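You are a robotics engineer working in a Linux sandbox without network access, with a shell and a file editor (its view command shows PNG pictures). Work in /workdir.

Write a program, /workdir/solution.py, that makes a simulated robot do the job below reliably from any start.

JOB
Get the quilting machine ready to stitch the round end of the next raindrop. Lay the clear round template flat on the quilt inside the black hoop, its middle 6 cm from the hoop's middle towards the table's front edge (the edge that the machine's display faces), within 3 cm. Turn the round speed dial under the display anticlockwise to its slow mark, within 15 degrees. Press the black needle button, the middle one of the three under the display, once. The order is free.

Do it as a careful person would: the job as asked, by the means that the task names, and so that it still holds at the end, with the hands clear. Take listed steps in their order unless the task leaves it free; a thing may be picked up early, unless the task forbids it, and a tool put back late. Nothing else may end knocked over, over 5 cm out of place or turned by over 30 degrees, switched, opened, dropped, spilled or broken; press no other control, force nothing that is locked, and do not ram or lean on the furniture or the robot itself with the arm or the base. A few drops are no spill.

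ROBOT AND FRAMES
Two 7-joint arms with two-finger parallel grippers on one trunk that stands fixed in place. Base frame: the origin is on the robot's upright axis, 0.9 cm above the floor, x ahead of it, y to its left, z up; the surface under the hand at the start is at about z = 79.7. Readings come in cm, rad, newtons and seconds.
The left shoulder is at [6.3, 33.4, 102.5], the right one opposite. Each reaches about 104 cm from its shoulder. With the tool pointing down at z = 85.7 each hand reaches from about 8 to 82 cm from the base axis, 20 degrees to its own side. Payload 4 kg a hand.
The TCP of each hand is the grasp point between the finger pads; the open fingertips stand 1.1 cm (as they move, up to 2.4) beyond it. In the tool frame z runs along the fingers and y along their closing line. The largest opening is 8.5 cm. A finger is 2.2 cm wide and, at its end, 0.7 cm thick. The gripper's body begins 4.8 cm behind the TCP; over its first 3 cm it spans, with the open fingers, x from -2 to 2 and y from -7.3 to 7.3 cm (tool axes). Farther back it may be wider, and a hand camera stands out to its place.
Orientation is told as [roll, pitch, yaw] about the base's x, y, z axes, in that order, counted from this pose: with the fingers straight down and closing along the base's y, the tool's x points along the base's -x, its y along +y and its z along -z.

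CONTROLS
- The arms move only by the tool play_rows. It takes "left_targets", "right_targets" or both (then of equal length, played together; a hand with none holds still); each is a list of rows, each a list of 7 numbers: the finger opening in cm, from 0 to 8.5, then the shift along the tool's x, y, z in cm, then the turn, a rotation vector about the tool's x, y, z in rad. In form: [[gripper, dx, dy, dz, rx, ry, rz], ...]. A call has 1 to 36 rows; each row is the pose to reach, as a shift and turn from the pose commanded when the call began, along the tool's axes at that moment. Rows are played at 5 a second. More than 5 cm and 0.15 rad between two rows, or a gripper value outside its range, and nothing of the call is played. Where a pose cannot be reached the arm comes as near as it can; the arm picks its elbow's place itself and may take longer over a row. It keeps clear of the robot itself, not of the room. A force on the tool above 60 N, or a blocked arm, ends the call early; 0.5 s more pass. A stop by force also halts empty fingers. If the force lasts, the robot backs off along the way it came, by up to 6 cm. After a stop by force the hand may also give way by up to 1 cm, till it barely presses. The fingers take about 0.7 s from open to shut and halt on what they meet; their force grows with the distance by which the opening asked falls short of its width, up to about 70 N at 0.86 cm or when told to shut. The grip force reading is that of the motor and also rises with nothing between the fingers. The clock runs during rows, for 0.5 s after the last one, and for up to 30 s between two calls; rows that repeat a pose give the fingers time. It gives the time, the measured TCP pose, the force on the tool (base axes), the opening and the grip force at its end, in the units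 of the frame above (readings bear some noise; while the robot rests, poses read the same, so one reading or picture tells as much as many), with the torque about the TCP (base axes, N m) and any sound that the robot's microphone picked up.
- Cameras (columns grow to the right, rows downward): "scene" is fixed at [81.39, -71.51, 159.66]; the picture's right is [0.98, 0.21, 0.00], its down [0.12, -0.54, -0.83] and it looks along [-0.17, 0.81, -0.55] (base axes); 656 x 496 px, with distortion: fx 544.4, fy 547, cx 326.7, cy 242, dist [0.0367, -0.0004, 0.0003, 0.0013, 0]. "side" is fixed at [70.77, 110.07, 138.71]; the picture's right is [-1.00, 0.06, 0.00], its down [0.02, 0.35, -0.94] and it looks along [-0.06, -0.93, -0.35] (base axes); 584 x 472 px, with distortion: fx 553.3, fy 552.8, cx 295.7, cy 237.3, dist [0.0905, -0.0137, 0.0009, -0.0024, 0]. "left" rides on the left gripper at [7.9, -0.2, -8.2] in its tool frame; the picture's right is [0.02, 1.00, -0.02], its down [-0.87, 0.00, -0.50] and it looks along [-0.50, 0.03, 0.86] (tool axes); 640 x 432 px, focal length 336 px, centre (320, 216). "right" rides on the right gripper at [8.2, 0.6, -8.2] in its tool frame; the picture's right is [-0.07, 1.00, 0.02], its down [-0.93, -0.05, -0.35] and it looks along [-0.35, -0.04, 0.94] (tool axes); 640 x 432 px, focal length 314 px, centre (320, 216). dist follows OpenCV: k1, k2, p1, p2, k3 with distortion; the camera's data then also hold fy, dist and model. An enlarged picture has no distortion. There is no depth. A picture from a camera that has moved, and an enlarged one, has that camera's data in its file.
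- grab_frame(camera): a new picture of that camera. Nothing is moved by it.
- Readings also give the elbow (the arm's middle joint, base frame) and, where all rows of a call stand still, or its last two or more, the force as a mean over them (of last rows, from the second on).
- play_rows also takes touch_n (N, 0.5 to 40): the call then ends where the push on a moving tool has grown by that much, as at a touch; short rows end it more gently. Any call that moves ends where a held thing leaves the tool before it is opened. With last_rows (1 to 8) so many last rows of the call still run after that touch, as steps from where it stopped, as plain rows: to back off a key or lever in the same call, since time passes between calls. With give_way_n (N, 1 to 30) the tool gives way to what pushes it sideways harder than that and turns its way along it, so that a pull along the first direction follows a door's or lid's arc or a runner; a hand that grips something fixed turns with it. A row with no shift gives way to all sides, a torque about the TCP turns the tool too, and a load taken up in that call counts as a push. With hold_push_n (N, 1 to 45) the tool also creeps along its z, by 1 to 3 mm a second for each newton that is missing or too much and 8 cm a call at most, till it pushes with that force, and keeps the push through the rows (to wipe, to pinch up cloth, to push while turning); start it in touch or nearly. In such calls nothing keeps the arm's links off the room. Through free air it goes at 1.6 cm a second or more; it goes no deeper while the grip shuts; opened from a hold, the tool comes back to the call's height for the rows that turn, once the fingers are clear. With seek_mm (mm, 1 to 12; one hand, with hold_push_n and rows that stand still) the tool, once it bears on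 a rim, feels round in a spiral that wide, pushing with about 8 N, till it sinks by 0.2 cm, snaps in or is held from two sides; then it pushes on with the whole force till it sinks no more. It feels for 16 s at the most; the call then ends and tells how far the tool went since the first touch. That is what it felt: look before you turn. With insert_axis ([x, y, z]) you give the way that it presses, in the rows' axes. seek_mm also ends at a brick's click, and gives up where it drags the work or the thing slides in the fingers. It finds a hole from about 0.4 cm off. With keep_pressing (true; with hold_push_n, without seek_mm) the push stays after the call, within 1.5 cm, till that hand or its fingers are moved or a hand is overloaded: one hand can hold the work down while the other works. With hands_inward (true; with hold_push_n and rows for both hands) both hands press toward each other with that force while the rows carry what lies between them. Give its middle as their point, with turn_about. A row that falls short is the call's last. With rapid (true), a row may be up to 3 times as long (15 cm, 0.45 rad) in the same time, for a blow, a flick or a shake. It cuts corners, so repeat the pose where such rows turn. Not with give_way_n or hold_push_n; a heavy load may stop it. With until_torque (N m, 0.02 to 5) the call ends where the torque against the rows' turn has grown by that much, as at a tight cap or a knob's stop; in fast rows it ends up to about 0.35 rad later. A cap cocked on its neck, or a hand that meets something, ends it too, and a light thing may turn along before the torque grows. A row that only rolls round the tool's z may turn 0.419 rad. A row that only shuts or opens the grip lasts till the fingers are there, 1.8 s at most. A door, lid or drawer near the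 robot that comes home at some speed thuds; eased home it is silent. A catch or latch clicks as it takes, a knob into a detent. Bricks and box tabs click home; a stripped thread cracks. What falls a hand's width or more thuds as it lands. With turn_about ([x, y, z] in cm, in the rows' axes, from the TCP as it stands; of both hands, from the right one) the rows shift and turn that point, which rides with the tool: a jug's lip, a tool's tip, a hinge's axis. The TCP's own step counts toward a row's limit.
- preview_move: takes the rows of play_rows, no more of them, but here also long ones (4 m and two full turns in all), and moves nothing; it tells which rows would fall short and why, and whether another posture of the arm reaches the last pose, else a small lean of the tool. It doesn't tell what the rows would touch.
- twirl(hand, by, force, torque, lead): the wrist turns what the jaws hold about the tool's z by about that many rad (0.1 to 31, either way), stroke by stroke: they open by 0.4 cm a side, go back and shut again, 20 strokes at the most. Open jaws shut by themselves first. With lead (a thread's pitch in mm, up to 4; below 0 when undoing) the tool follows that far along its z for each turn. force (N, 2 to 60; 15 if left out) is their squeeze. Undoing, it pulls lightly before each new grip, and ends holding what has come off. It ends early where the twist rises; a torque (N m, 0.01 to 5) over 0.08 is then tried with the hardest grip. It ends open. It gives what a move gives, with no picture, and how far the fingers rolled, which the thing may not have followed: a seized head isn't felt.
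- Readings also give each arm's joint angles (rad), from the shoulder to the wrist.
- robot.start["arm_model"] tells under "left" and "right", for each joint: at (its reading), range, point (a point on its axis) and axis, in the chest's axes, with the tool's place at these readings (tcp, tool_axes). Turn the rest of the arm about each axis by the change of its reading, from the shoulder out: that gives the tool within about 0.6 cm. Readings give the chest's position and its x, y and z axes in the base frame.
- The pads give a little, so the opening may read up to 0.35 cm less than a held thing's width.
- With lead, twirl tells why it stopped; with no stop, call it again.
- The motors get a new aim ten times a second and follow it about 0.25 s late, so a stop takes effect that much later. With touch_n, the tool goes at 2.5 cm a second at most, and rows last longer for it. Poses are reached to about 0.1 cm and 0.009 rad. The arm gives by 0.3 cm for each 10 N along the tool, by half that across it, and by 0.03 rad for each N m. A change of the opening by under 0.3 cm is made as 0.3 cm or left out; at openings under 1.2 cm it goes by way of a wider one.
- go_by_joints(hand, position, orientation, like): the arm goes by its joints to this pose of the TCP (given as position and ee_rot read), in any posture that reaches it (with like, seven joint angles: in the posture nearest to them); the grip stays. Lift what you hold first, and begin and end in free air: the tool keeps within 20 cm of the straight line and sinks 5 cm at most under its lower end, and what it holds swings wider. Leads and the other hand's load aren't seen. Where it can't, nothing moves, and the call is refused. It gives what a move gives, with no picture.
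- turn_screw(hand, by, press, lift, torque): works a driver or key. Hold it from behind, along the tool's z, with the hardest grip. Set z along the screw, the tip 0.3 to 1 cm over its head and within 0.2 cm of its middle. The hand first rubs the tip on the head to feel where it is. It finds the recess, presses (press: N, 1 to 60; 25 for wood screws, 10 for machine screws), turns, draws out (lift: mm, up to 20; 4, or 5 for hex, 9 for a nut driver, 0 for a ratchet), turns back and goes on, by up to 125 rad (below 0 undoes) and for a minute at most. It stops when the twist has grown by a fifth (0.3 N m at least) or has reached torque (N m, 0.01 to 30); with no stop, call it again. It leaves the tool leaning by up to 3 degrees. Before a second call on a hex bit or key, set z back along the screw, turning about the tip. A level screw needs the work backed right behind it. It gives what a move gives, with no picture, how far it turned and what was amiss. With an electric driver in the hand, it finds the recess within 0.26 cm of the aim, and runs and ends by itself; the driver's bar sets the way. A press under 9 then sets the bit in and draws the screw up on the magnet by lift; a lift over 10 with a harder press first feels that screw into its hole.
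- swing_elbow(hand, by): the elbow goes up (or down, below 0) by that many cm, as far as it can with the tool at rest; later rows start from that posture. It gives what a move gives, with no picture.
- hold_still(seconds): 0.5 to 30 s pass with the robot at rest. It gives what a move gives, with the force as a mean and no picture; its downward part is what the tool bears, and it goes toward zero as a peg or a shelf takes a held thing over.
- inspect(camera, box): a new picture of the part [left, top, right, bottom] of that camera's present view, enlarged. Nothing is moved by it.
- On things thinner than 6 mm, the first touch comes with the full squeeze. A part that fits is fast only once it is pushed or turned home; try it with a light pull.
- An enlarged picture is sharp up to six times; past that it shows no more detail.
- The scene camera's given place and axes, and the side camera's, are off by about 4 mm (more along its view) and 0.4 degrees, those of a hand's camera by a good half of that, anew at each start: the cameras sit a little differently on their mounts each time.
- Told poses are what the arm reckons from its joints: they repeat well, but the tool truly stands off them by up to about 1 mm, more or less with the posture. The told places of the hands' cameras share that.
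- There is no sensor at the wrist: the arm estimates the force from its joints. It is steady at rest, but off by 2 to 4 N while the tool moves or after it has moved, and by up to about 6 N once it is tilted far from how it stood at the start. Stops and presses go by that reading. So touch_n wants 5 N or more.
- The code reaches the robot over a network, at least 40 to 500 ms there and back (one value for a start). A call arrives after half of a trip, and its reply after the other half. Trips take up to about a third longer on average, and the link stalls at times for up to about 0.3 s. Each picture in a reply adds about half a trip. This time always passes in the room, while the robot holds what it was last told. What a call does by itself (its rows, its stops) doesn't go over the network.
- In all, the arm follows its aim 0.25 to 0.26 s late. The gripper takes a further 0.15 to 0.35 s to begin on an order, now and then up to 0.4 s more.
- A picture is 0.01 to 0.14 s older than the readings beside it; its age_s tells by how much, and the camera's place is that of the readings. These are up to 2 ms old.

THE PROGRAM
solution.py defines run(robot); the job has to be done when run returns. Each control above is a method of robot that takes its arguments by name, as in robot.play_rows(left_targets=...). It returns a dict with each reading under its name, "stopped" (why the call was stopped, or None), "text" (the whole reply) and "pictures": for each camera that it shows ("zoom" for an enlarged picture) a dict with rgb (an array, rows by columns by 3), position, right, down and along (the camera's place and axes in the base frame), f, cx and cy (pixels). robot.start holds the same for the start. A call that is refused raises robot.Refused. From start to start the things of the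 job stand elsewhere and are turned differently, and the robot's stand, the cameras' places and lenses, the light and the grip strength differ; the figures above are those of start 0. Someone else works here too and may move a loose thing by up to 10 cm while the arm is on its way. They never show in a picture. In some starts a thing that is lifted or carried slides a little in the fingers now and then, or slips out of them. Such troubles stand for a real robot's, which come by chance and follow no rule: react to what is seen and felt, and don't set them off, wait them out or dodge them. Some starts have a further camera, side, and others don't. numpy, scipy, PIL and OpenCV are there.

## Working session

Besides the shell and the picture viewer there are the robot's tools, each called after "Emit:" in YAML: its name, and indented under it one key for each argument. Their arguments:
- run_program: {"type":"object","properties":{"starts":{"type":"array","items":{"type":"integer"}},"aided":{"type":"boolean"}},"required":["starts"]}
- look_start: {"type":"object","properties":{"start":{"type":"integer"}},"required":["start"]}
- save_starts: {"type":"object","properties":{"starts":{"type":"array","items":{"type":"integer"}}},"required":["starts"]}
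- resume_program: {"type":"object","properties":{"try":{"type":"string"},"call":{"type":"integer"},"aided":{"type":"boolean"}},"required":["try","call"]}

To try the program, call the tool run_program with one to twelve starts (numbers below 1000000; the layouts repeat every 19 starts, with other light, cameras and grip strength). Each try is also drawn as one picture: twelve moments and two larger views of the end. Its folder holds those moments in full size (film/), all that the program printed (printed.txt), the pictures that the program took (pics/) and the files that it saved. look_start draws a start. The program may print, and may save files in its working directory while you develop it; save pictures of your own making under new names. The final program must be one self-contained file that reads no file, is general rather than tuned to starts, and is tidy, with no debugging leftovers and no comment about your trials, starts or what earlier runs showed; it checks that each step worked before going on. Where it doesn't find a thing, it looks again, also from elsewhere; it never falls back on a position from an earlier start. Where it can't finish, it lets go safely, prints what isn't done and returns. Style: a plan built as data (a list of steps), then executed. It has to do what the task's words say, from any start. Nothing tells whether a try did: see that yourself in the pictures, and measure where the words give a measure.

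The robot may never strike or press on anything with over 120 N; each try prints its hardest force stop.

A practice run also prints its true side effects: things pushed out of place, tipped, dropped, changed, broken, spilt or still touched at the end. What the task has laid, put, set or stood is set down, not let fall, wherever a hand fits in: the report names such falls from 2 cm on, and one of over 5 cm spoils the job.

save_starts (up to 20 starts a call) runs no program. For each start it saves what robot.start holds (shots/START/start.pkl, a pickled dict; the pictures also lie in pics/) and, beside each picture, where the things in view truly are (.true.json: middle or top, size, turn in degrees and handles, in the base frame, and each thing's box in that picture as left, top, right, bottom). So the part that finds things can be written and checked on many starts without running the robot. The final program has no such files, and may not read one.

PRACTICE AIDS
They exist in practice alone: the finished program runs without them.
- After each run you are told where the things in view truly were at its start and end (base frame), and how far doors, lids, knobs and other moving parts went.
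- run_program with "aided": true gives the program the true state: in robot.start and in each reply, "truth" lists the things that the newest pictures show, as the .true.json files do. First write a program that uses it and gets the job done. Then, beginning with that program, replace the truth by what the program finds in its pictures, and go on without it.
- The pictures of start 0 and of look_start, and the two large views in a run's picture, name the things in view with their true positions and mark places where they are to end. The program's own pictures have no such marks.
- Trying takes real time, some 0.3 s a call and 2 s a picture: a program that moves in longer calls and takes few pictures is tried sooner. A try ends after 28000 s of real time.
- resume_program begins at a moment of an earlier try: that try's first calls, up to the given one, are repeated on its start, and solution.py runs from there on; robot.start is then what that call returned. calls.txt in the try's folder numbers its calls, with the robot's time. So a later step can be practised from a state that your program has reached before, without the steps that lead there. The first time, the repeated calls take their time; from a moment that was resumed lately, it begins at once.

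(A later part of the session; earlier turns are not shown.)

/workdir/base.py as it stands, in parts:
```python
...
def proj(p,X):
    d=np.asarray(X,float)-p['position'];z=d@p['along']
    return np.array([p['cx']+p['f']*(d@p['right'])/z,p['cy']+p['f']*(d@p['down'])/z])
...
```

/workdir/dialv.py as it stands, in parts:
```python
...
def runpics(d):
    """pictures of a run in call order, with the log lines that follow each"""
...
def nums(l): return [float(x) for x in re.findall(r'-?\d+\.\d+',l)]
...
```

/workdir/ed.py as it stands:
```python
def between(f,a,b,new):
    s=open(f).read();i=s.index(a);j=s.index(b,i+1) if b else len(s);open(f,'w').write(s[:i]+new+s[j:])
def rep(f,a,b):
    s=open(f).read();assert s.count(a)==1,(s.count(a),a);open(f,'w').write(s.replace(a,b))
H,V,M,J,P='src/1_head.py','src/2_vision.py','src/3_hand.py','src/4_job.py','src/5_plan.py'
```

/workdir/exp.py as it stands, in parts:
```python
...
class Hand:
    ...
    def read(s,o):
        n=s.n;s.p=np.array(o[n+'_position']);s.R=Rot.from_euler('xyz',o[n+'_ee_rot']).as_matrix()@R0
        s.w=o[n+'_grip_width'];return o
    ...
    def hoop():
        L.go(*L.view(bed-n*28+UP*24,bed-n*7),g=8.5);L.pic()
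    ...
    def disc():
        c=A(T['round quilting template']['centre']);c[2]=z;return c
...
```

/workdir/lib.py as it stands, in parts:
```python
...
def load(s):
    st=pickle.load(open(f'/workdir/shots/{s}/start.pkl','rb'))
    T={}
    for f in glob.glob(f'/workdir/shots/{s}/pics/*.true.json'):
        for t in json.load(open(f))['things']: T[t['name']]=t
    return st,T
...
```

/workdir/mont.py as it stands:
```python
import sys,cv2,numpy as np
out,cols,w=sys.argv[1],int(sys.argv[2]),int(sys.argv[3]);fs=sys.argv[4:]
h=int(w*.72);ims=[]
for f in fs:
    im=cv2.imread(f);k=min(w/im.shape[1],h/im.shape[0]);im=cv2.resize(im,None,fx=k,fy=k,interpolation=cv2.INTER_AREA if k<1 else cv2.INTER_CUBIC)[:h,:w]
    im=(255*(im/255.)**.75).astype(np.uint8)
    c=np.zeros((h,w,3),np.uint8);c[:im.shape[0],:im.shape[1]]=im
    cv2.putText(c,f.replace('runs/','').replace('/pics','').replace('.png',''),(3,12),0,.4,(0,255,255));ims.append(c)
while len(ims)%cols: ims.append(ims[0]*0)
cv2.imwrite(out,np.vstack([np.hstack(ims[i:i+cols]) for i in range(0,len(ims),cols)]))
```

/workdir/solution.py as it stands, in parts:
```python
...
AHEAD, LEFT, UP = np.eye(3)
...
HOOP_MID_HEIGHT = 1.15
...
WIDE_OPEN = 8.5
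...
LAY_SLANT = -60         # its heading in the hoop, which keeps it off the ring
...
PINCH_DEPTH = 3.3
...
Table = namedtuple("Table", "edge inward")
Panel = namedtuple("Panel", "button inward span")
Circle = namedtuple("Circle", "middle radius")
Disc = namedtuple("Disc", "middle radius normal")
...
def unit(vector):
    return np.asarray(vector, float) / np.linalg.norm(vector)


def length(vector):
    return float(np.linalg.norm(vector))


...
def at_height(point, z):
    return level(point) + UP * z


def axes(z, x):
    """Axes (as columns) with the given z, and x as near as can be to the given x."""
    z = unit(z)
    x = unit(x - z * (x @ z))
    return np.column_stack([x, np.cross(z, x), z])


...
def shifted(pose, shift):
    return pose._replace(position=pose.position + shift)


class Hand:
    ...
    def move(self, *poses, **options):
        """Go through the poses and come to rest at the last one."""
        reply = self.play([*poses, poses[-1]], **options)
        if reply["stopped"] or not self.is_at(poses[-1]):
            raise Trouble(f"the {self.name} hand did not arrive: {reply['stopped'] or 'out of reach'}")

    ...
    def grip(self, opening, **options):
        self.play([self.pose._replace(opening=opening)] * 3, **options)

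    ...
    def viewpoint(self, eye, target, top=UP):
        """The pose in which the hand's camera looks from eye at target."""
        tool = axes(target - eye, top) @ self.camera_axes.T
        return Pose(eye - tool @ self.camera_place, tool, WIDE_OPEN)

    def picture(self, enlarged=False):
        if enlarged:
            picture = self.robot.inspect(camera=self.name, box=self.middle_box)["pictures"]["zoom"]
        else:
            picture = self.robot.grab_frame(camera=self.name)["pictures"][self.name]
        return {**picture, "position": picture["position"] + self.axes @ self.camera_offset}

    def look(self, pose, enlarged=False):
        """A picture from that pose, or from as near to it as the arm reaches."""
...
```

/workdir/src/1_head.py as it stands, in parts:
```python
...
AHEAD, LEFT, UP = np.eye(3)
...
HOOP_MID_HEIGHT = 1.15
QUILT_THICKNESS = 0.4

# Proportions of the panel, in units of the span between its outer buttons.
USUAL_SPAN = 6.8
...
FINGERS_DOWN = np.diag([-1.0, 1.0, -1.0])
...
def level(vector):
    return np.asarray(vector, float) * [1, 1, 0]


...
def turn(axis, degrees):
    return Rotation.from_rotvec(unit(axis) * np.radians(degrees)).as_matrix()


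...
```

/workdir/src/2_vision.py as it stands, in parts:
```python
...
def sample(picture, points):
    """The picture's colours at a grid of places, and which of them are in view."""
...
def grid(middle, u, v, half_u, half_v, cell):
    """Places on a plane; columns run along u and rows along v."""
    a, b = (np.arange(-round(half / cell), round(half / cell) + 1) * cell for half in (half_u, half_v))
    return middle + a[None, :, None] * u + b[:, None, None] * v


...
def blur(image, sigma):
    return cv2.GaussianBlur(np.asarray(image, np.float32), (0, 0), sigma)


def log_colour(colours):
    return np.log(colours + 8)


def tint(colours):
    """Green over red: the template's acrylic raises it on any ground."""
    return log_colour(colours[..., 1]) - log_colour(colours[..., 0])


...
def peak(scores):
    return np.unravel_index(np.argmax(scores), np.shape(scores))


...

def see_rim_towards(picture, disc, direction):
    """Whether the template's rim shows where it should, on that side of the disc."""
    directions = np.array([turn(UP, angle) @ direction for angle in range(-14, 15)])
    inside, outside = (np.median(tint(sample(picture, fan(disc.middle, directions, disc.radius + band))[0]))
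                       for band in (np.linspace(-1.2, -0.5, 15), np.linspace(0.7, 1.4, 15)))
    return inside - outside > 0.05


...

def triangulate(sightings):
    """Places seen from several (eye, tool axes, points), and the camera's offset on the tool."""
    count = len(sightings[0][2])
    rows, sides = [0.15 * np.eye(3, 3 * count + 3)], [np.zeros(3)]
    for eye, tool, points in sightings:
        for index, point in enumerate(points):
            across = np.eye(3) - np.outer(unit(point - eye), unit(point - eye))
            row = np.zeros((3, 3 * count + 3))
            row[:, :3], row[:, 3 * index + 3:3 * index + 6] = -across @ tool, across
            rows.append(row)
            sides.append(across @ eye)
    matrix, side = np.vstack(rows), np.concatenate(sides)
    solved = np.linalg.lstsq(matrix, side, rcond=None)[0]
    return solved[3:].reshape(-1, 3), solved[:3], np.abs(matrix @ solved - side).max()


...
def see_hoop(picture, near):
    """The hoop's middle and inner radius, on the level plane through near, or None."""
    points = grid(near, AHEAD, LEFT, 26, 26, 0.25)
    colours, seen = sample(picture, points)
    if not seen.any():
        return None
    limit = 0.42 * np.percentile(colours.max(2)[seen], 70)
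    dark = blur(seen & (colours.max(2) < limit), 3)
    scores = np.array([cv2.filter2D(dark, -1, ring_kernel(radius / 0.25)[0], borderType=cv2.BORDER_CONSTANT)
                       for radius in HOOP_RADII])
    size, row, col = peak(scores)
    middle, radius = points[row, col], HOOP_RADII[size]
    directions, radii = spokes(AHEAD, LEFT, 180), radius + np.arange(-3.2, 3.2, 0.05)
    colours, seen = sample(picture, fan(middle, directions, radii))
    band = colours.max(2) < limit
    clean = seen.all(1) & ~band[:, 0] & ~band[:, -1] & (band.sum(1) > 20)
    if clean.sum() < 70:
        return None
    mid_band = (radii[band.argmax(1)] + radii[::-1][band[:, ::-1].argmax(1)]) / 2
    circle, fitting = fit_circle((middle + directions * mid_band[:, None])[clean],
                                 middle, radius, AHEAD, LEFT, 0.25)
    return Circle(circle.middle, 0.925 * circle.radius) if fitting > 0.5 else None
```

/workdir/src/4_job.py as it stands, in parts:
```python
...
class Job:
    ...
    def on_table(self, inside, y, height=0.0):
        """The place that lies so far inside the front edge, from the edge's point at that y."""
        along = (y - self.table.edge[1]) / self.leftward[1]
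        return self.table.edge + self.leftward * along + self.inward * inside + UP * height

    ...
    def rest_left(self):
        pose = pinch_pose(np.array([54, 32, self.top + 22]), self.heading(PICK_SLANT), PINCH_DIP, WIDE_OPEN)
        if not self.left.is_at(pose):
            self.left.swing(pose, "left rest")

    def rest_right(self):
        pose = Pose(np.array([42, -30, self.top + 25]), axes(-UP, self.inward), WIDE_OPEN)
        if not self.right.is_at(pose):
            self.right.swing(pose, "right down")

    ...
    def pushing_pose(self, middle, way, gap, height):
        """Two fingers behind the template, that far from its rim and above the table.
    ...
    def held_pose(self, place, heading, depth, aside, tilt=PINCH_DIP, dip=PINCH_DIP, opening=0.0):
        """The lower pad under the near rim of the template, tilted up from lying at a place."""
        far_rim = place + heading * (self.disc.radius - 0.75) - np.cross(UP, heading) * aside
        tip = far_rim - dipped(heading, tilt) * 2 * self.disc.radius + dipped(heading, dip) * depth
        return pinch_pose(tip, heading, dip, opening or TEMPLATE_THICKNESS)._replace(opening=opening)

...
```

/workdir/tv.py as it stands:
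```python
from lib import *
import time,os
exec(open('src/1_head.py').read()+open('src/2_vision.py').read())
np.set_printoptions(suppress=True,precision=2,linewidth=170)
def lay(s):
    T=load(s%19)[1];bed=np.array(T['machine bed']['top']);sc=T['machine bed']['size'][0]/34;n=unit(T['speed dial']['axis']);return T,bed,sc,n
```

Emit:
resume_program:
  try: "010_start65"
  call: 9
  aided: true

```text
start 65: the program ran to its end; ended at 130 s after 55 calls; force stops 0; side effects: none; picture: runs/011_start65/film.png
truly, at the start (base frame, cm): round quilting template middle [44.9, 6.1, 79.8], turned 105.0 degrees; machine bed top [89.3, 16.8, 79.6], turned -87.0 degrees; speed dial middle [81.8, 16.4, 102.8], turned to 70.0 degrees (shut 0.0, open 140.0); needle up and down button middle [82.6, 16.4, 108.5], slid to -0.0 (shut 0.0, open 0.2)
truly, at the end (base frame, cm): round quilting template middle [44.9, 6.1, 79.8], turned 105.0 degrees; machine bed top [89.3, 16.8, 79.6], turned -87.0 degrees; speed dial middle [81.8, 16.4, 102.8], turned to 70.0 degrees (shut 0.0, open 140.0); needle up and down button middle [82.6, 16.4, 108.5], slid to -0.0 (shut 0.0, open 0.2); machine lamp button middle [82.8, 12.9, 108.5], slid to -0.0 (shut 0.0, open 0.2); thread take-up lever middle [87.6, 13.1, 106.8], slid to -0.0 (shut -0.2, open 3.5); thread tension dial middle [91.1, 12.9, 103.9], turned to 70.0 degrees (shut 0.0, open 140.0); start and stop button middle [82.4, 20.0, 108.5], slid to -0.0 (shut 0.0, open 0.2); needle bar middle [89.4, 16.9, 84.2], slid to -0.0 (shut 0.0, open 3.3); quilting hoop middle [87.4, 16.2, 81.8], turned -87.0 degrees; quilting foot middle [89.1, 18.0, 84.1], slid to -0.0 (shut 0.0, open 0.9); handwheel middle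 [101.5, 12.7, 107.8], turned to 0.0 degrees (shut 0.0, open 360.0)
truly, parts that move: speed dial turns from 0 (shut) to 140 (open) degrees: 70 at the start, 70 to 70 on the way, 70 at the end; needle up and down button slides from 0 (shut) to 2 (open) mm: -0 at the start, -0 to -0 on the way, -0 at the end; needle bar slides from 0 (shut) to 33 (open) mm: -0 at the start, -0 to -0 on the way, -0 at the end; quilting foot slides from 0 (shut) to 9 (open) mm: -0 at the start, -0 to -0 on the way, -0 at the end; machine lamp button slides from 0 (shut) to 2 (open) mm: -0 at the start, -0 to -0 on the way, -0 at the end; start and stop button slides from 0 (shut) to 2 (open) mm: -0 at the start, -0 to -0 on the way, -0 at the end; thread tension dial turns from 0 (shut) to 140 (open) degrees: 70 at the start, 70 to 70 on the way, 70 at the end; handwheel turns from 0 (shut) to 360 (open) degrees: 0 at the start, 0 to 0 on the way, 0 at the end
-7 [(-26.0, -0.1), (-24.0, 0.2), (-22.0, 0.2), (-20.0, 0.2), (-18.0, 0.2), (-16.0, 0.2), (-14.0, 0.2), (-12.0, 1.4)]
-14 [(-26.0, -0.1), (-24.0, 0.2), (-22.0, 0.2), (-20.0, 0.2), (-18.0, 0.1), (-16.0, 0.1), (-14.0, 0.2), (-12.0, 0.2)]
```

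```bash
cd /workdir && ls runs/011_start65/pics/*.png; python3 mont.py pics/m.png 3 480 $(ls runs/011_start65/pics/*.png | tail -5) runs/010_start65/pics/097_right.png
```

```text
runs/011_start65/pics/013_right.png
runs/011_start65/pics/030_zoom.png
runs/011_start65/pics/031_right.png
runs/011_start65/pics/064_zoom.png
runs/011_start65/pics/065_right.png
runs/011_start65/pics/084_right.png
```

View /workdir/pics/m.png

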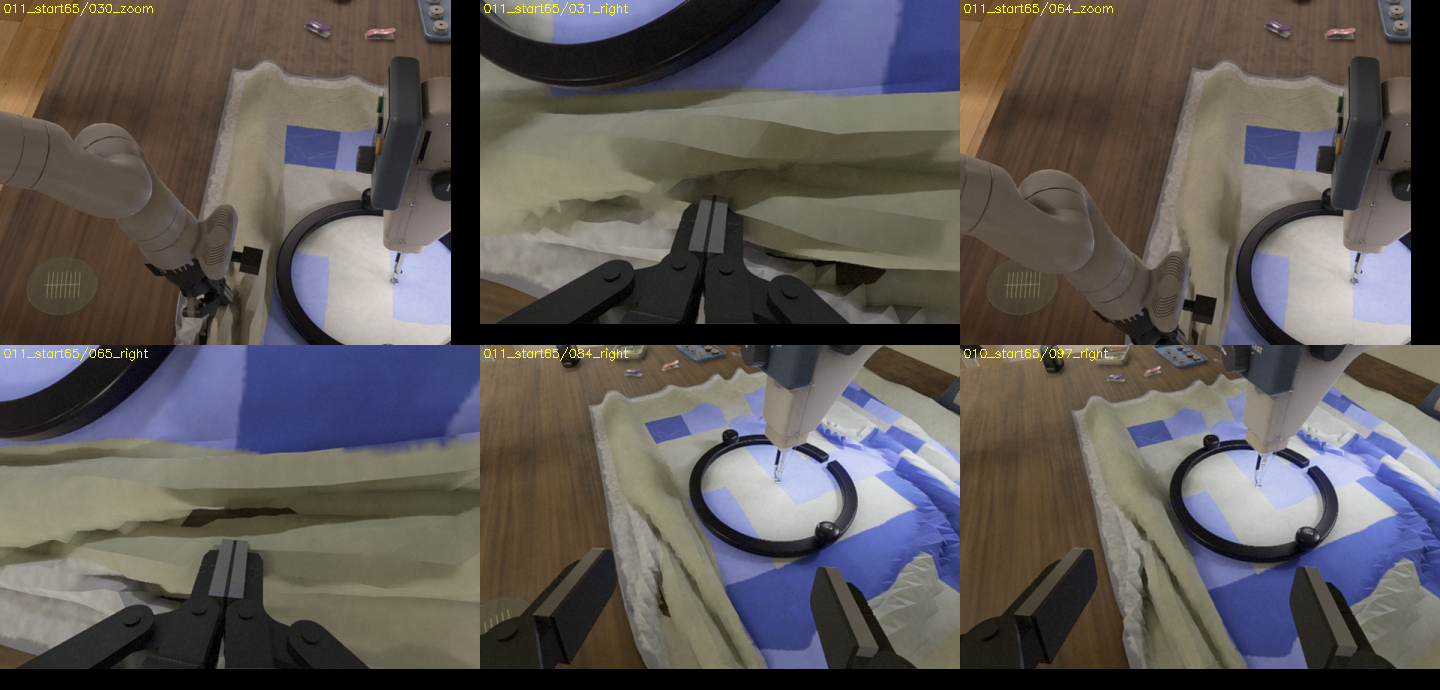

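```bash
cd /workdir && grep -n "see_hoop" -B2 runs/010_start63/log.txt | cut -c1-120; cat > mkres.py <<'EOF'
import sys
from dialv import nums
txt=open('runs/'+sys.argv[1]+'/log.txt').read().split('\n')
g=lambda k,i=-1: nums([l for l in txt if k in l][i])
tb=g('see_table (');tr=g('triangulate');hp=g('see_hoop (',1);d=g('see_disc (',2)
print(f'''

def restore(robot):
    job=Job(robot);A=np.array
    n=unit({tb[3:6]});job.table=Table(A([{tb[0]},{tb[1]},{hp[2]}-HOOP_MID_HEIGHT]),n)
    b=A({tr[:6]}).reshape(2,3);job.panel=Panel(b.mean(0),n,length(b[0]-b[1]));job.left.camera_offset=A({tr[6:9]})
    job.hoop=Circle(A({hp[:3]}),{hp[3]});job.disc=Disc(A({d[:3]}),{d[3]},UP);job.lifted=job.edge_felt=job.clicked=True
    for h in (job.left,job.right): h.asked_opening=0 if h.opening<.8 else WIDE_OPEN if h.opening>8 else h.opening
    return job
''')
EOF
cat > e1.py <<'EOF'
def run(robot):
    j=restore(robot);L=j.left
    heading=j.heading(LAY_SLANT)
    place=at_height(j.hoop.middle-j.heading(ANG)*RR,j.top)
    held=L.pose
    L.move(shifted(held,UP+j.inward*4),shifted(held,UP*4.5+j.inward*14),shifted(j.held_pose(place-heading*1.5,heading,PINCH_DEPTH,.5),UP*4.4),pace=2.5)
    L.grip(4);L.move(shifted(L.pose,-L.axes[:,2]*10));j.right.picture()
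    j.rest_left();j.right.picture()
    j.right.look(j.right.viewpoint(j.on_table(20,-6,40),j.on_table(22,-3),j.inward))
    way=-j.heading(35);over=j.pushing_pose(place,way,-5,0)
    j.right.look(shifted(over,-over.axes[:,2]*13))
    j.rest_right()
EOF
python3 mkres.py 010_start63 > res.py; (cat src/*.py res.py; echo "ANG,RR=25,20"; cat e1.py devlog.py) > solution.py
```

```text
38-#34 pl l 69.9 p 62.2 7.3 91.2 f 1 1 2 w 8.53 q 0.6 0.7 -0.3 2.0 -1.2 -0.8 0.6 
39-#35 pic left [38.4, 4.6, 73.5] 0
40:    > see_hoop ([84.04, 7.38, 74.35] 11.20)
--
81-#66 pl r 136.2 p 63.6 -16.1 96.7 f -3 0 -1 w 8.53 q -0.9 1.2 -1.3 1.7 0.2 0.4 1.2 
82-#67 pic right [33.5, -19.6, 76.5] 38
83:    > see_hoop ([83.83, 7.06, 74.42] 11.21)
--
91-#74 pl l 153.3 p 72.7 16.6 85.5 f 0 -2 -0 w 4.0 q -0.4 1.0 -0.8 1.3 0.1 0.6 -0.6 
92-#75 pic right [78.8, 6.5, 73.9] 0
93:    > see_hoop ([83.68, 7.33, 74.42] 11.12)
```

Emit:
resume_program:
  try: "010_start63"
  call: 66
  aided: true

```text
start 63: the program ran to its end; ended at 163 s after 15 calls; force stops 0; side effects: round quilting template was let fall 3 cm into its place; picture: runs/012_start63/film.png
truly, at the start (base frame, cm): round quilting template middle [38.4, 4.6, 73.5], turned -178.0 degrees; machine bed top [86.1, 7.9, 73.2], turned -90.0 degrees; speed dial middle [79.2, 7.9, 94.8], turned to 70.0 degrees (shut 0.0, open 140.0); needle up and down button middle [79.8, 7.9, 100.1], slid to -0.0 (shut 0.0, open 0.2); start and stop button middle [79.8, 11.1, 100.1], slid to -0.0 (shut 0.0, open 0.2); machine lamp button middle [79.9, 4.6, 100.1], slid to -0.0 (shut 0.0, open 0.2)
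truly, at the end (base frame, cm): round quilting template middle [65.2, -2.0, 74.0], turned 162.0 degrees; machine bed top [86.1, 7.9, 73.2], turned -90.0 degrees; speed dial middle [79.2, 7.9, 94.8], turned to 0.9 degrees (shut 0.0, open 140.0); needle up and down button middle [79.8, 7.9, 100.1], slid to -0.0 (shut 0.0, open 0.2); start and stop button middle [79.8, 11.1, 100.1], slid to -0.0 (shut 0.0, open 0.2); machine lamp button middle [79.9, 4.6, 100.1], slid to -0.0 (shut 0.0, open 0.2); machine power switch middle [88.0, 11.4, 98.8], turned to 7.0 degrees (shut -7.0, open 7.0); foot lifter lever middle [91.7, 11.8, 93.0], turned to -0.0 degrees (shut 0.0, open 50.0); purple clip jaw middle [74.0, 58.4, 74.3], turned to -0.0 degrees (shut 0.0, open 29.0); thread tension dial middle [87.5, 4.2, 95.9], turned to 70.0 degrees (shut 0.0, open 140.0); binding clip middle [74.0, 58.4, 73.6], turned -172.0 degrees; needle bar middle [86.2, 7.9, 80.6], slid to 3.07 (shut 0.0, open 3.1); practice quilt square middle [70.1, -52.0, 73.5], its own corners [[58.7, -42.1, 73.6], [60.1, -63.2, 73.6], [81.3, -61.8, 73.6], [79.8, -40.7, 73.6]], 100% lying open; quilting foot middle [86.0, 9.0, 77.4], slid to -0.0 (shut 0.0, open 0.9); quilting hoop middle [84.3, 7.4, 75.3], turned -90.0 degrees
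truly, parts that move: speed dial turns from 0 (shut) to 140 (open) degrees: 70 at the start, 0.9 to 70 on the way, 0.9 at the end; needle up and down button slides from 0 (shut) to 2 (open) mm: -0 at the start, -0 to -0 on the way, -0 at the end; start and stop button slides from 0 (shut) to 2 (open) mm: -0 at the start, -0 to -0 on the way, -0 at the end; machine lamp button slides from 0 (shut) to 2 (open) mm: -0 at the start, -0 to -0 on the way, -0 at the end; machine power switch turns from -7 (shut) to 7 (open) degrees: 7 at the start, 7 to 7 on the way, 7 at the end; thread tension dial turns from 0 (shut) to 140 (open) degrees: 70 at the start, 70 to 70 on the way, 70 at the end; foot lifter lever turns from 0 (shut) to 50 (open) degrees: -0 at the start, -0 to -0 on the way, -0 at the end; handwheel turns from 0 (shut) to 360 (open) degrees: 0 at the start, 0 to 179.2 on the way, 179.2 at the end
```

```bash
cd /workdir && (cat src/*.py res.py; echo "ANG,RR=20,15"; cat e1.py devlog.py) > solution.py
```

```text
(no output)
```

Emit:
resume_program:
  try: "010_start63"
  call: 66
  aided: true

```text
start 63: the program ran to its end; ended at 163 s after 15 calls; force stops 0; side effects: round quilting template was let fall 3 cm into its place; picture: runs/013_start63/film.png
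truly, at the start (base frame, cm): round quilting template middle [38.4, 4.6, 73.5], turned -178.0 degrees; machine bed top [86.1, 7.9, 73.2], turned -90.0 degrees; speed dial middle [79.2, 7.9, 94.8], turned to 70.0 degrees (shut 0.0, open 140.0); needle up and down button middle [79.8, 7.9, 100.1], slid to -0.0 (shut 0.0, open 0.2); start and stop button middle [79.8, 11.1, 100.1], slid to -0.0 (shut 0.0, open 0.2); machine lamp button middle [79.9, 4.6, 100.1], slid to -0.0 (shut 0.0, open 0.2)
truly, at the end (base frame, cm): round quilting template middle [67.1, 2.0, 74.0], turned 174.0 degrees; machine bed top [86.1, 7.9, 73.2], turned -90.0 degrees; speed dial middle [79.2, 7.9, 94.8], turned to 0.9 degrees (shut 0.0, open 140.0); needle up and down button middle [79.8, 7.9, 100.1], slid to -0.0 (shut 0.0, open 0.2); start and stop button middle [79.8, 11.1, 100.1], slid to -0.0 (shut 0.0, open 0.2); machine lamp button middle [79.9, 4.6, 100.1], slid to -0.0 (shut 0.0, open 0.2); machine power switch middle [88.0, 11.4, 98.8], turned to 7.0 degrees (shut -7.0, open 7.0); foot lifter lever middle [91.7, 11.8, 93.0], turned to -0.0 degrees (shut 0.0, open 50.0); purple clip jaw middle [74.0, 58.4, 74.3], turned to -0.0 degrees (shut 0.0, open 29.0); thread tension dial middle [87.5, 4.2, 95.9], turned to 70.0 degrees (shut 0.0, open 140.0); binding clip middle [74.0, 58.4, 73.6], turned -172.0 degrees; needle bar middle [86.2, 7.9, 80.6], slid to 3.07 (shut 0.0, open 3.1); practice quilt square middle [70.1, -52.0, 73.5], its own corners [[58.7, -42.1, 73.6], [60.1, -63.2, 73.6], [81.3, -61.8, 73.6], [79.8, -40.7, 73.6]], 100% lying open; quilting foot middle [86.0, 9.0, 77.4], slid to -0.0 (shut 0.0, open 0.9); quilting hoop middle [84.3, 7.4, 75.3], turned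 -90.0 degrees
truly, parts that move: speed dial turns from 0 (shut) to 140 (open) degrees: 70 at the start, 0.9 to 70 on the way, 0.9 at the end; needle up and down button slides from 0 (shut) to 2 (open) mm: -0 at the start, -0 to -0 on the way, -0 at the end; start and stop button slides from 0 (shut) to 2 (open) mm: -0 at the start, -0 to -0 on the way, -0 at the end; machine lamp button slides from 0 (shut) to 2 (open) mm: -0 at the start, -0 to -0 on the way, -0 at the end; thread tension dial turns from 0 (shut) to 140 (open) degrees: 70 at the start, 70 to 70 on the way, 70 at the end; needle bar slides from 0 (shut) to 31 (open) mm: 30.7 at the start, 30.7 to 30.7 on the way, 30.7 at the end; machine power switch turns from -7 (shut) to 7 (open) degrees: 7 at the start, 7 to 7 on the way, 7 at the end; quilting foot slides from 0 (shut) to 9 (open) mm: -0 at the start, -0 to -0 on the way, -0 at the end
```

```bash
cd /workdir && grep " pic " runs/012*/log.txt runs/013*/log.txt; python3 mont.py pics/m.png 3 480 $(ls runs/012*/pics/*right.png | tail -3) $(ls runs/013*/pics/*right.png | tail -3)
```

```text
runs/012_start63/log.txt:#1 pic left [33.5, -19.6, 76.5] 38
runs/012_start63/log.txt:#2 pic right [33.5, -19.6, 76.5] 38
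runs/012_start63/log.txt:#6 pic right [65.2, -2.0, 74.0] 0
runs/012_start63/log.txt:#9 pic right [65.2, -2.0, 74.0] 0
runs/012_start63/log.txt:#11 pic right [65.2, -2.0, 74.0] 0
runs/012_start63/log.txt:#13 pic right [65.2, -2.0, 74.0] 0
runs/013_start63/log.txt:#1 pic left [33.5, -19.6, 76.5] 38
runs/013_start63/log.txt:#2 pic right [33.5, -19.6, 76.5] 38
runs/013_start63/log.txt:#6 pic right [67.1, 2.0, 74.0] 1
runs/013_start63/log.txt:#9 pic right [67.1, 2.0, 74.0] 1
runs/013_start63/log.txt:#11 pic right [67.1, 2.0, 74.0] 1
runs/013_start63/log.txt:#13 pic right [67.1, 2.0, 74.0] 1
```

View /workdir/pics/m.png

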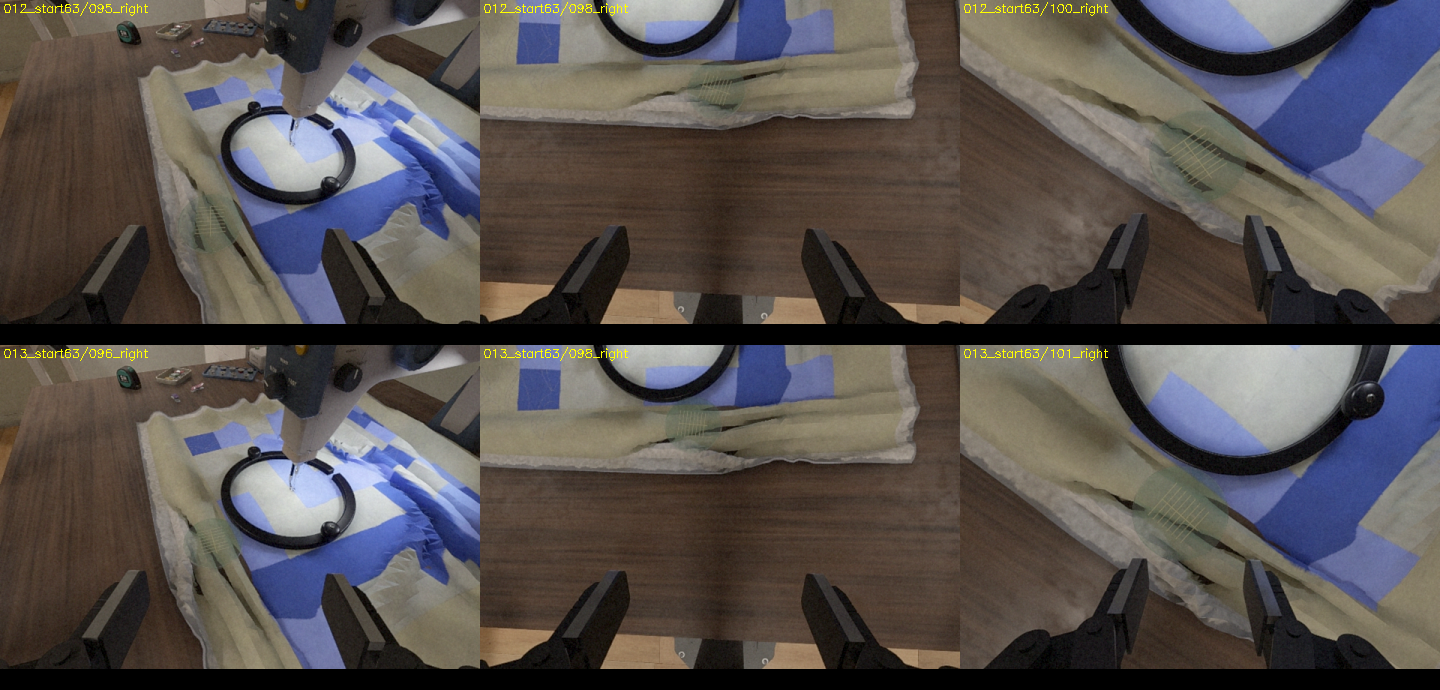

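```bash
cd /workdir && sed -i '/over=j.pushing_pose/d; /shifted(over/d; s/j.right.viewpoint(j.on_table(20,-6,40),j.on_table(22,-3),j.inward)/j.right.viewpoint(j.hoop.middle-j.inward*26-j.leftward*10+UP*36,j.hoop.middle-j.inward*15)/' e1.py && (cat src/*.py res.py; echo "ANG,RR=20,12"; cat e1.py devlog.py) > solution.py
```

```text
(no output)
```

Emit:
resume_program:
  try: "010_start63"
  call: 66
  aided: true

```text
start 63: the program ran to its end; ended at 158 s after 12 calls; force stops 0; side effects: template round doesn't lie flat; picture: runs/014_start63/film.png
truly, at the start (base frame, cm): round quilting template middle [38.4, 4.6, 73.5], turned -178.0 degrees; machine bed top [86.1, 7.9, 73.2], turned -90.0 degrees; speed dial middle [79.2, 7.9, 94.8], turned to 70.0 degrees (shut 0.0, open 140.0); needle up and down button middle [79.8, 7.9, 100.1], slid to -0.0 (shut 0.0, open 0.2); start and stop button middle [79.8, 11.1, 100.1], slid to -0.0 (shut 0.0, open 0.2); machine lamp button middle [79.9, 4.6, 100.1], slid to -0.0 (shut 0.0, open 0.2)
truly, at the end (base frame, cm): round quilting template middle [70.6, 3.8, 75.0], turned 162.0 degrees; machine bed top [86.1, 7.9, 73.2], turned -90.0 degrees; speed dial middle [79.2, 7.9, 94.8], turned to 0.9 degrees (shut 0.0, open 140.0); needle up and down button middle [79.8, 7.9, 100.1], slid to -0.0 (shut 0.0, open 0.2); start and stop button middle [79.8, 11.1, 100.1], slid to -0.0 (shut 0.0, open 0.2); machine lamp button middle [79.9, 4.6, 100.1], slid to -0.0 (shut 0.0, open 0.2); machine power switch middle [88.0, 11.4, 98.8], turned to 7.0 degrees (shut -7.0, open 7.0); foot lifter lever middle [91.7, 11.8, 93.0], turned to -0.0 degrees (shut 0.0, open 50.0); purple clip jaw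 middle [74.0, 58.4, 74.3], turned to -0.0 degrees (shut 0.0, open 29.0); thread tension dial middle [87.5, 4.2, 95.9], turned to 70.0 degrees (shut 0.0, open 140.0); binding clip middle [74.0, 58.4, 73.6], turned -172.0 degrees; needle bar middle [86.2, 7.9, 80.6], slid to 3.07 (shut 0.0, open 3.1); practice quilt square middle [70.1, -52.0, 73.5], its own corners [[58.7, -42.1, 73.6], [60.1, -63.2, 73.6], [81.3, -61.8, 73.6], [79.8, -40.7, 73.6]], 100% lying open; quilting foot middle [86.0, 9.0, 77.4], slid to -0.0 (shut 0.0, open 0.9); quilting hoop middle [84.3, 7.4, 75.3], turned -90.0 degrees
truly, parts that move: speed dial turns from 0 (shut) to 140 (open) degrees: 70 at the start, 0.9 to 70 on the way, 0.9 at the end; needle up and down button slides from 0 (shut) to 2 (open) mm: -0 at the start, -0 to -0 on the way, -0 at the end; start and stop button slides from 0 (shut) to 2 (open) mm: -0 at the start, -0 to -0 on the way, -0 at the end; machine lamp button slides from 0 (shut) to 2 (open) mm: -0 at the start, -0 to -0 on the way, -0 at the end; thread tension dial turns from 0 (shut) to 140 (open) degrees: 70 at the start, 70 to 70 on the way, 70 at the end; needle bar slides from 0 (shut) to 31 (open) mm: 30.7 at the start, 30.7 to 30.7 on the way, 30.7 at the end; machine power switch turns from -7 (shut) to 7 (open) degrees: 7 at the start, 7 to 7 on the way, 7 at the end; quilting foot slides from 0 (shut) to 9 (open) mm: -0 at the start, -0 to -0 on the way, -0 at the end
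```

```bash
cd /workdir && (cat src/*.py res.py; echo "ANG,RR=15,8.5"; cat e1.py devlog.py) > solution.py
```

```text
(no output)
```

Emit:
resume_program:
  try: "010_start63"
  call: 66
  aided: true

```text
start 63: the program ran to its end; ended at 159 s after 12 calls; force stops 0; side effects: template round doesn't lie flat; round quilting template was let fall 3 cm into its place; picture: runs/015_start63/film.png
truly, at the start (base frame, cm): round quilting template middle [38.4, 4.6, 73.5], turned -178.0 degrees; machine bed top [86.1, 7.9, 73.2], turned -90.0 degrees; speed dial middle [79.2, 7.9, 94.8], turned to 70.0 degrees (shut 0.0, open 140.0); needle up and down button middle [79.8, 7.9, 100.1], slid to -0.0 (shut 0.0, open 0.2); start and stop button middle [79.8, 11.1, 100.1], slid to -0.0 (shut 0.0, open 0.2); machine lamp button middle [79.9, 4.6, 100.1], slid to -0.0 (shut 0.0, open 0.2)
truly, at the end (base frame, cm): round quilting template middle [77.2, 5.7, 74.7], turned 172.0 degrees; machine bed top [86.1, 7.9, 73.2], turned -90.0 degrees; speed dial middle [79.2, 7.9, 94.8], turned to 0.9 degrees (shut 0.0, open 140.0); needle up and down button middle [79.8, 7.9, 100.1], slid to -0.0 (shut 0.0, open 0.2); start and stop button middle [79.8, 11.1, 100.1], slid to -0.0 (shut 0.0, open 0.2); machine lamp button middle [79.9, 4.6, 100.1], slid to -0.0 (shut 0.0, open 0.2); machine power switch middle [88.0, 11.4, 98.8], turned to 7.0 degrees (shut -7.0, open 7.0); foot lifter lever middle [91.7, 11.8, 93.0], turned to -0.0 degrees (shut 0.0, open 50.0); purple clip jaw middle [74.0, 58.4, 74.3], turned to -0.0 degrees (shut 0.0, open 29.0); thread tension dial middle [87.5, 4.2, 95.9], turned to 70.0 degrees (shut 0.0, open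 140.0); binding clip middle [74.0, 58.4, 73.6], turned -172.0 degrees; needle bar middle [86.2, 7.9, 80.6], slid to 3.07 (shut 0.0, open 3.1); practice quilt square middle [70.1, -52.0, 73.5], its own corners [[58.7, -42.1, 73.6], [60.1, -63.2, 73.6], [81.3, -61.8, 73.6], [79.8, -40.7, 73.6]], 100% lying open; quilting foot middle [86.0, 9.0, 77.4], slid to -0.0 (shut 0.0, open 0.9); quilting hoop middle [84.3, 7.4, 75.3], turned -90.0 degrees
truly, parts that move: speed dial turns from 0 (shut) to 140 (open) degrees: 70 at the start, 0.9 to 70 on the way, 0.9 at the end; needle up and down button slides from 0 (shut) to 2 (open) mm: -0 at the start, -0 to -0 on the way, -0 at the end; start and stop button slides from 0 (shut) to 2 (open) mm: -0 at the start, -0 to -0 on the way, -0 at the end; machine lamp button slides from 0 (shut) to 2 (open) mm: -0 at the start, -0 to -0 on the way, -0 at the end; thread tension dial turns from 0 (shut) to 140 (open) degrees: 70 at the start, 70 to 70 on the way, 70 at the end; needle bar slides from 0 (shut) to 31 (open) mm: 30.7 at the start, 30.7 to 30.7 on the way, 30.7 at the end; machine power switch turns from -7 (shut) to 7 (open) degrees: 7 at the start, 7 to 7 on the way, 7 at the end; quilting foot slides from 0 (shut) to 9 (open) mm: -0 at the start, -0 to -0 on the way, -0 at the end
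```

```bash
cd /workdir && grep " pic " runs/014*/log.txt runs/015*/log.txt | grep -v "#[12] "; python3 mont.py pics/m.png 2 640 $(ls runs/014*/pics/*right.png | tail -2) $(ls runs/015*/pics/*right.png | tail -2)
```

```text
runs/014_start63/log.txt:#6 pic right [70.6, 3.8, 75.0] 13
runs/014_start63/log.txt:#9 pic right [70.6, 3.8, 75.0] 13
runs/014_start63/log.txt:#11 pic right [70.6, 3.8, 75.0] 13
runs/015_start63/log.txt:#6 pic right [77.2, 5.7, 74.7] 10
runs/015_start63/log.txt:#9 pic right [77.2, 5.7, 74.7] 10
runs/015_start63/log.txt:#11 pic right [77.2, 5.7, 74.7] 10
```

View /workdir/pics/m.png

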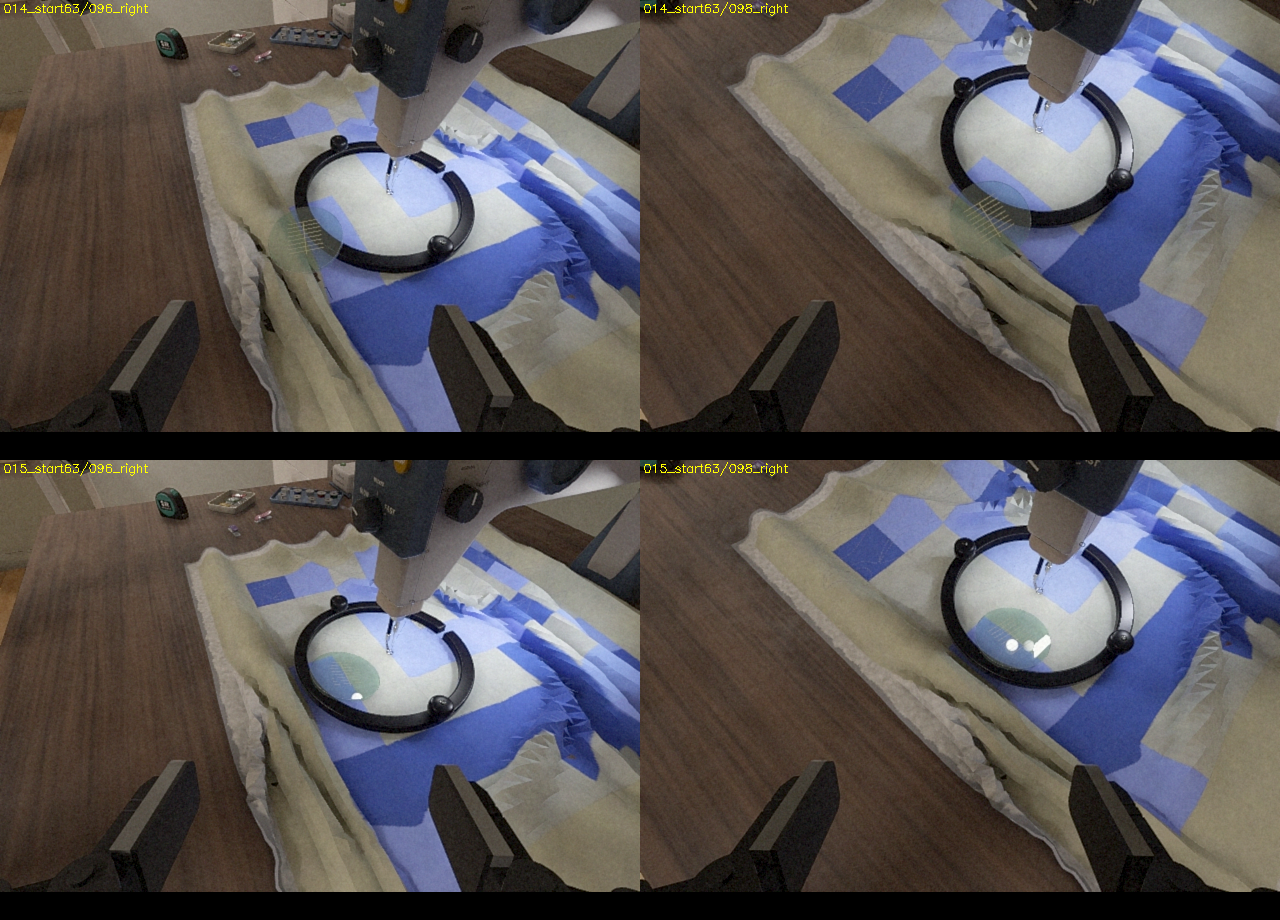

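```bash
cd /workdir && cp -r src src_v1 && cat > /tmp/e.py <<'EOF'
from ed import *
between(V,'def see_rim_towards','def triangulate','''def rim_evidence(picture, middles, directions, radius):
    """From -1 to 1: how evenly the tint falls across a circle's rim, in the given directions."""
    (inside, seen), (outside, _) = (sample(picture, middles[:, None] + directions * (radius + step))
                                    for step in (-0.25, 0.35))
    return np.mean(seen * np.tanh((tint(inside) - tint(outside)) / 0.05), axis=1)


def see_rim_towards(picture, disc, direction):
    """Whether the template's rim shows about where it should, on that side of the disc."""
    directions = np.array([turn(UP, angle) @ direction for angle in np.linspace(-20, 20, 80)])
    middles = disc.middle + np.outer(np.linspace(-0.6, 0.6, 13), direction)
    smooth = {**picture, "rgb": blur(picture["rgb"], 2)}
    return rim_evidence(smooth, middles, directions, disc.radius).max()


def see_disc_by_hoop(picture, hoop, floor, radius):
    """The template in or near the hoop, lying flat or leaning on its ring, or None."""
    smooth = {**picture, "rgb": blur(picture["rgb"], 1)}
    places = grid(at_height(hoop.middle, floor) + 0.1 * AHEAD, AHEAD, LEFT, 21, 21, 0.25)
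    outward = level(places - hoop.middle).reshape(-1, 3)
    distance = np.linalg.norm(outward, axis=1, keepdims=True)
    within = distance < hoop.radius * (1 + RING_WIDTH / 2)
    to_ring = np.where(within, outward, -outward) / distance
    gap = np.where(within, hoop.radius - distance, distance - hoop.radius * (1 + RING_WIDTH)) - radius
    angles = np.linspace(0, 2 * np.pi, 60, endpoint=False)[None, :, None]
    candidates = []
    for tilt, possible in ((0 * gap, gap > -0.6), (np.arctan(RING_HEIGHT / (gap + 2 * radius)), gap < 0.4)):
        middles = places.reshape(-1, 3) + UP * radius * np.sin(tilt)
        uphill, across = to_ring * np.cos(tilt) + UP * np.sin(tilt), np.cross(UP, to_ring)
        directions = uphill[:, None] * np.cos(angles) + across[:, None] * np.sin(angles)
        scores = rim_evidence(smooth, middles, directions, radius) * possible[:, 0]
        best = scores.argmax()
        candidates.append((scores[best], Disc(middles[best], radius, np.cross(uphill[best], across[best]))))
    return candidates


def see_buttons(picture, near, inward, reach, leeway):
    """The green and the amber button, as they appear on an upright plane through near.

    Each is judged against the panel round it; their span may be off the usual by that factor.
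    """
    cell = reach / 200
    points = grid(near, np.cross(inward, UP), -UP, reach, reach, cell)
    colours, seen = sample(picture, points)
    red, green, blue = np.moveaxis(log_colour(blur(colours, 1)), 2, 0)
    best, buttons = 0, None
    for span in USUAL_SPAN / cell * leeway ** np.linspace(-1, 1, 25):
        y, x = np.indices((2 * int(0.22 * span) + 1,) * 2) - int(0.22 * span)
        spot = np.clip(0.145 * span - np.hypot(x, y) + 0.5, 0, 1)
        surround = np.clip(0.21 * span - np.hypot(x, y) + 0.5, 0, 1) - spot
        kernel = spot / spot.sum() - surround / surround.sum()
        over_red, over_blue = (seen * cv2.filter2D(green - other, -1, kernel) for other in (red, blue))
        likeness = np.minimum(over_red, 2.5 * over_blue), np.minimum(-2 * over_red, over_blue)
        for step in (round(span), -round(span)):
            both = np.minimum(likeness[0], np.roll(likeness[1], -step, axis=1))
            if both.max() > best:
                row, col = peak(both)
                guesses = points[row, col], points[row, (col + step) % len(points)]
                best, buttons = both.max(), np.array([
                    points[peak(like * (np.linalg.norm(points - guess, axis=2) < 0.1 * span * cell))]
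                    for like, guess in zip(likeness, guesses)])
    return buttons, best


''')
rep(H,'''QUILT_THICKNESS = 0.4
''','''RING_HEIGHT = 1.55
RING_WIDTH = 0.16       # as a share of the hoop's inner radius
QUILT_THICKNESS = 0.4
''')
rep(V,'0.925 * circle.radius','circle.radius / (1 + RING_WIDTH / 2)')
EOF
python3 -c "exec(open('/tmp/e.py').read())"; cat > tb.py <<'EOF'
from dialv import *
rng=np.random.default_rng(0)
def spoil(p,k):
    if not k: return p
    im=p['rgb'].astype(np.float32)*np.exp(rng.normal(0,.12,3))*.55
    im=blur(im,1.2)+rng.normal(0,3,im.shape);return {**p,'rgb':im.clip(0,255).astype(np.uint8)}
for d in sorted(glob.glob('runs/009*')+glob.glob('runs/010*')):
    txt=open(d+'/log.txt').read().split('\n');tb=nums([l for l in txt if 'see_table (' in l][-1]);n=unit(tb[3:6]);e=np.array(tb[:3])
    T=[x['truth'] for x in json.load(open(d+'/truths.json')) if 'needle up and down button' in x['truth']][0];b=np.array(T['needle up and down button']['handles'][0])
    fs=[f for f,l,r in runpics(d) if 'left' in l]
    region=at_height(e,e[2]+24)+n*50+LEFT*18;out=[]
    for k in (0,1):
        p=spoil(pic(fs[0]),k);t=time.time();B,sc=see_buttons(p,region,n,32,1.6);t=time.time()-t;eye=p['position']
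        rough=eye+(B.mean(0)-eye)*USUAL_SPAN/length(B[0]-B[1])
        q={**p,'rgb':p['rgb'].copy()};u=proj(p,b).astype(int);q['rgb'][u[1]-14:u[1]+14,u[0]-60:u[0]+60]=q['rgb'][u[1]-14:u[1]+14,u[0]-60:u[0]+60].mean((0,1))
        out.append('far %.2f (false %.2f) %s'%(sc,see_buttons(q,region,n,32,1.6)[1],(rough-b).round(1)))
        if '69' in d: continue
        S=[];ss=[]
        p0=pic(d+'/pics/000_left.png');C=FINGERS_DOWN.T@np.column_stack([p0['right'],p0['down'],p0['along']])
        for f in fs[1:4]:
            p=spoil(pic(f),k);B,sc=see_buttons(p,rough,n,10,1.35);ss.append(sc);S.append((p['position'],np.column_stack([p['right'],p['down'],p['along']])@C.T,B))
        B,off,mis=triangulate(S);out.append('near %.2f %s %.2f'%(min(ss),(B.mean(0)-b).round(2),mis))
    print(d[-2:],*out)
print(t)
EOF
python3 tb.py
```

```text
39 far 0.17 (false 0.06) [ 1.6 -0.2 -0.8] near 0.30 [ 0.09 -0.14 -0.1 ] 0.02 far 0.13 (false 0.07) [ 0.8 -0.4 -0.3] near 0.26 [ 0.2  -0.11 -0.07] 0.02
40 far 0.17 (false 0.05) [ 2.4  0.5 -1.4] near 0.24 [0.11 0.   0.02] 0.03 far 0.13 (false 0.08) [-8.5 -1.9  7.6] near 0.03 [-7.9   0.2  -1.84] 1.46
45 far 0.21 (false 0.06) [-0.9  0.6  0.6] near 0.33 [ 0.22  0.08 -0.06] 0.03 far 0.18 (false 0.08) [-0.9  0.6  0.6] near 0.26 [ 0.22  0.08 -0.06] 0.03
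52 far 0.23 (false 0.04) [-1.1 -0.7  0.6] near 0.35 [ 0.5  -0.19  0.09] 0.03 far 0.20 (false 0.09) [-1.1 -0.7  0.6] near 0.28 [ 0.38 -0.18  0.11] 0.04
54 far 0.20 (false 0.07) [ 0.1 -0.1 -0.2] near 0.40 [ 0.31 -0.01  0.01] 0.03 far 0.16 (false 0.08) [ 0.1 -0.1 -0.2] near 0.30 [0.27 0.01 0.01] 0.03
56 far 0.17 (false 0.05) [ 3.3  0.6 -1.5] near 0.28 [0.19 0.05 0.08] 0.03 far 0.13 (false 0.07) [ 2.4  0.5 -0.9] near 0.23 [0.06 0.06 0.06] 0.04
57 far 0.23 (false 0.06) [-1.9 -0.3  0.8] near 0.35 [ 0.46 -0.06  0.04] 0.03 far 0.20 (false 0.08) [-1.1 -0.2  0.7] near 0.27 [ 0.44 -0.05  0.04] 0.03
60 far 0.18 (false 0.06) [ 3.4  0.3 -1.1] near 0.39 [ 0.4   0.04 -0.09] 0.02 far 0.15 (false 0.07) [ 2.6  0.1 -1.2] near 0.34 [ 0.42  0.03 -0.08] 0.03
62 far 0.24 (false 0.07) [-1.3  0.2  0.4] near 0.37 [ 0.22 -0.18 -0.01] 0.04 far 0.19 (false 0.07) [-1.3  0.2  0.4] near 0.29 [ 0.36 -0.19  0.02] 0.04
63 far 0.32 (false 0.05) [ 1.2 -0.1 -0.9] near 0.45 [ 0.26 -0.05 -0.  ] 0.02 far 0.28 (false 0.10) [ 1.2 -0.1 -0.9] near 0.34 [ 0.3  -0.03  0.02] 0.03
65 far 0.25 (false 0.06) [-0.1  0.2  0.6] near 0.34 [0.53 0.07 0.03] 0.05 far 0.21 (false 0.08) [-0.9  0.1  0.9] near 0.25 [0.7  0.06 0.04] 0.05
66 far 0.21 (false 0.05) [ 1.6  0.  -0.8] near 0.30 [ 0.32 -0.03 -0.02] 0.03 far 0.18 (false 0.08) [ 1.6  0.  -0.8] near 0.23 [ 0.16 -0.01 -0.05] 0.03
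67 far 0.29 (false 0.06) [-0.1 -0.1 -0. ] near 0.45 [ 0.15  0.06 -0.04] 0.02 far 0.25 (false 0.10) [-0.1 -0.1 -0. ] near 0.38 [ 0.29  0.07 -0.03] 0.03
68 far 0.22 (false 0.04) [-11.8  -2.    5.3] near 0.04 [-10.69   0.51   0.39] 0.95 far 0.17 (false 0.07) [-12.1  -2.1   5.4] near 0.03 [-20.56  -1.15  -2.  ] 1.66
69 far 0.19 (false 0.06) [ 2.3  0.2 -1.3] far 0.16 (false 0.08) [ 2.9  0.1 -2. ]
70 far 0.20 (false 0.06) [ 1.9 -0.4 -1.2] near 0.35 [ 0.11 -0.03  0.03] 0.02 far 0.14 (false 0.08) [ 1.9 -0.4 -1.1] near 0.29 [ 0.2  -0.03  0.05] 0.03
72 far 0.24 (false 0.03) [-2.9 -0.3  1.2] near 0.36 [ 0.61  0.06 -0.05] 0.03 far 0.20 (false 0.07) [-2.9 -0.3  1.2] near 0.30 [ 0.67  0.09 -0.07] 0.03
74 far 0.23 (false 0.04) [ 2.4  0.8 -1.6] near 0.34 [-0.23  0.04 -0.07] 0.03 far 0.18 (false 0.10) [ 1.7  0.6 -1.6] near 0.28 [-0.21  0.03 -0.07] 0.04
0.3167438507080078
```

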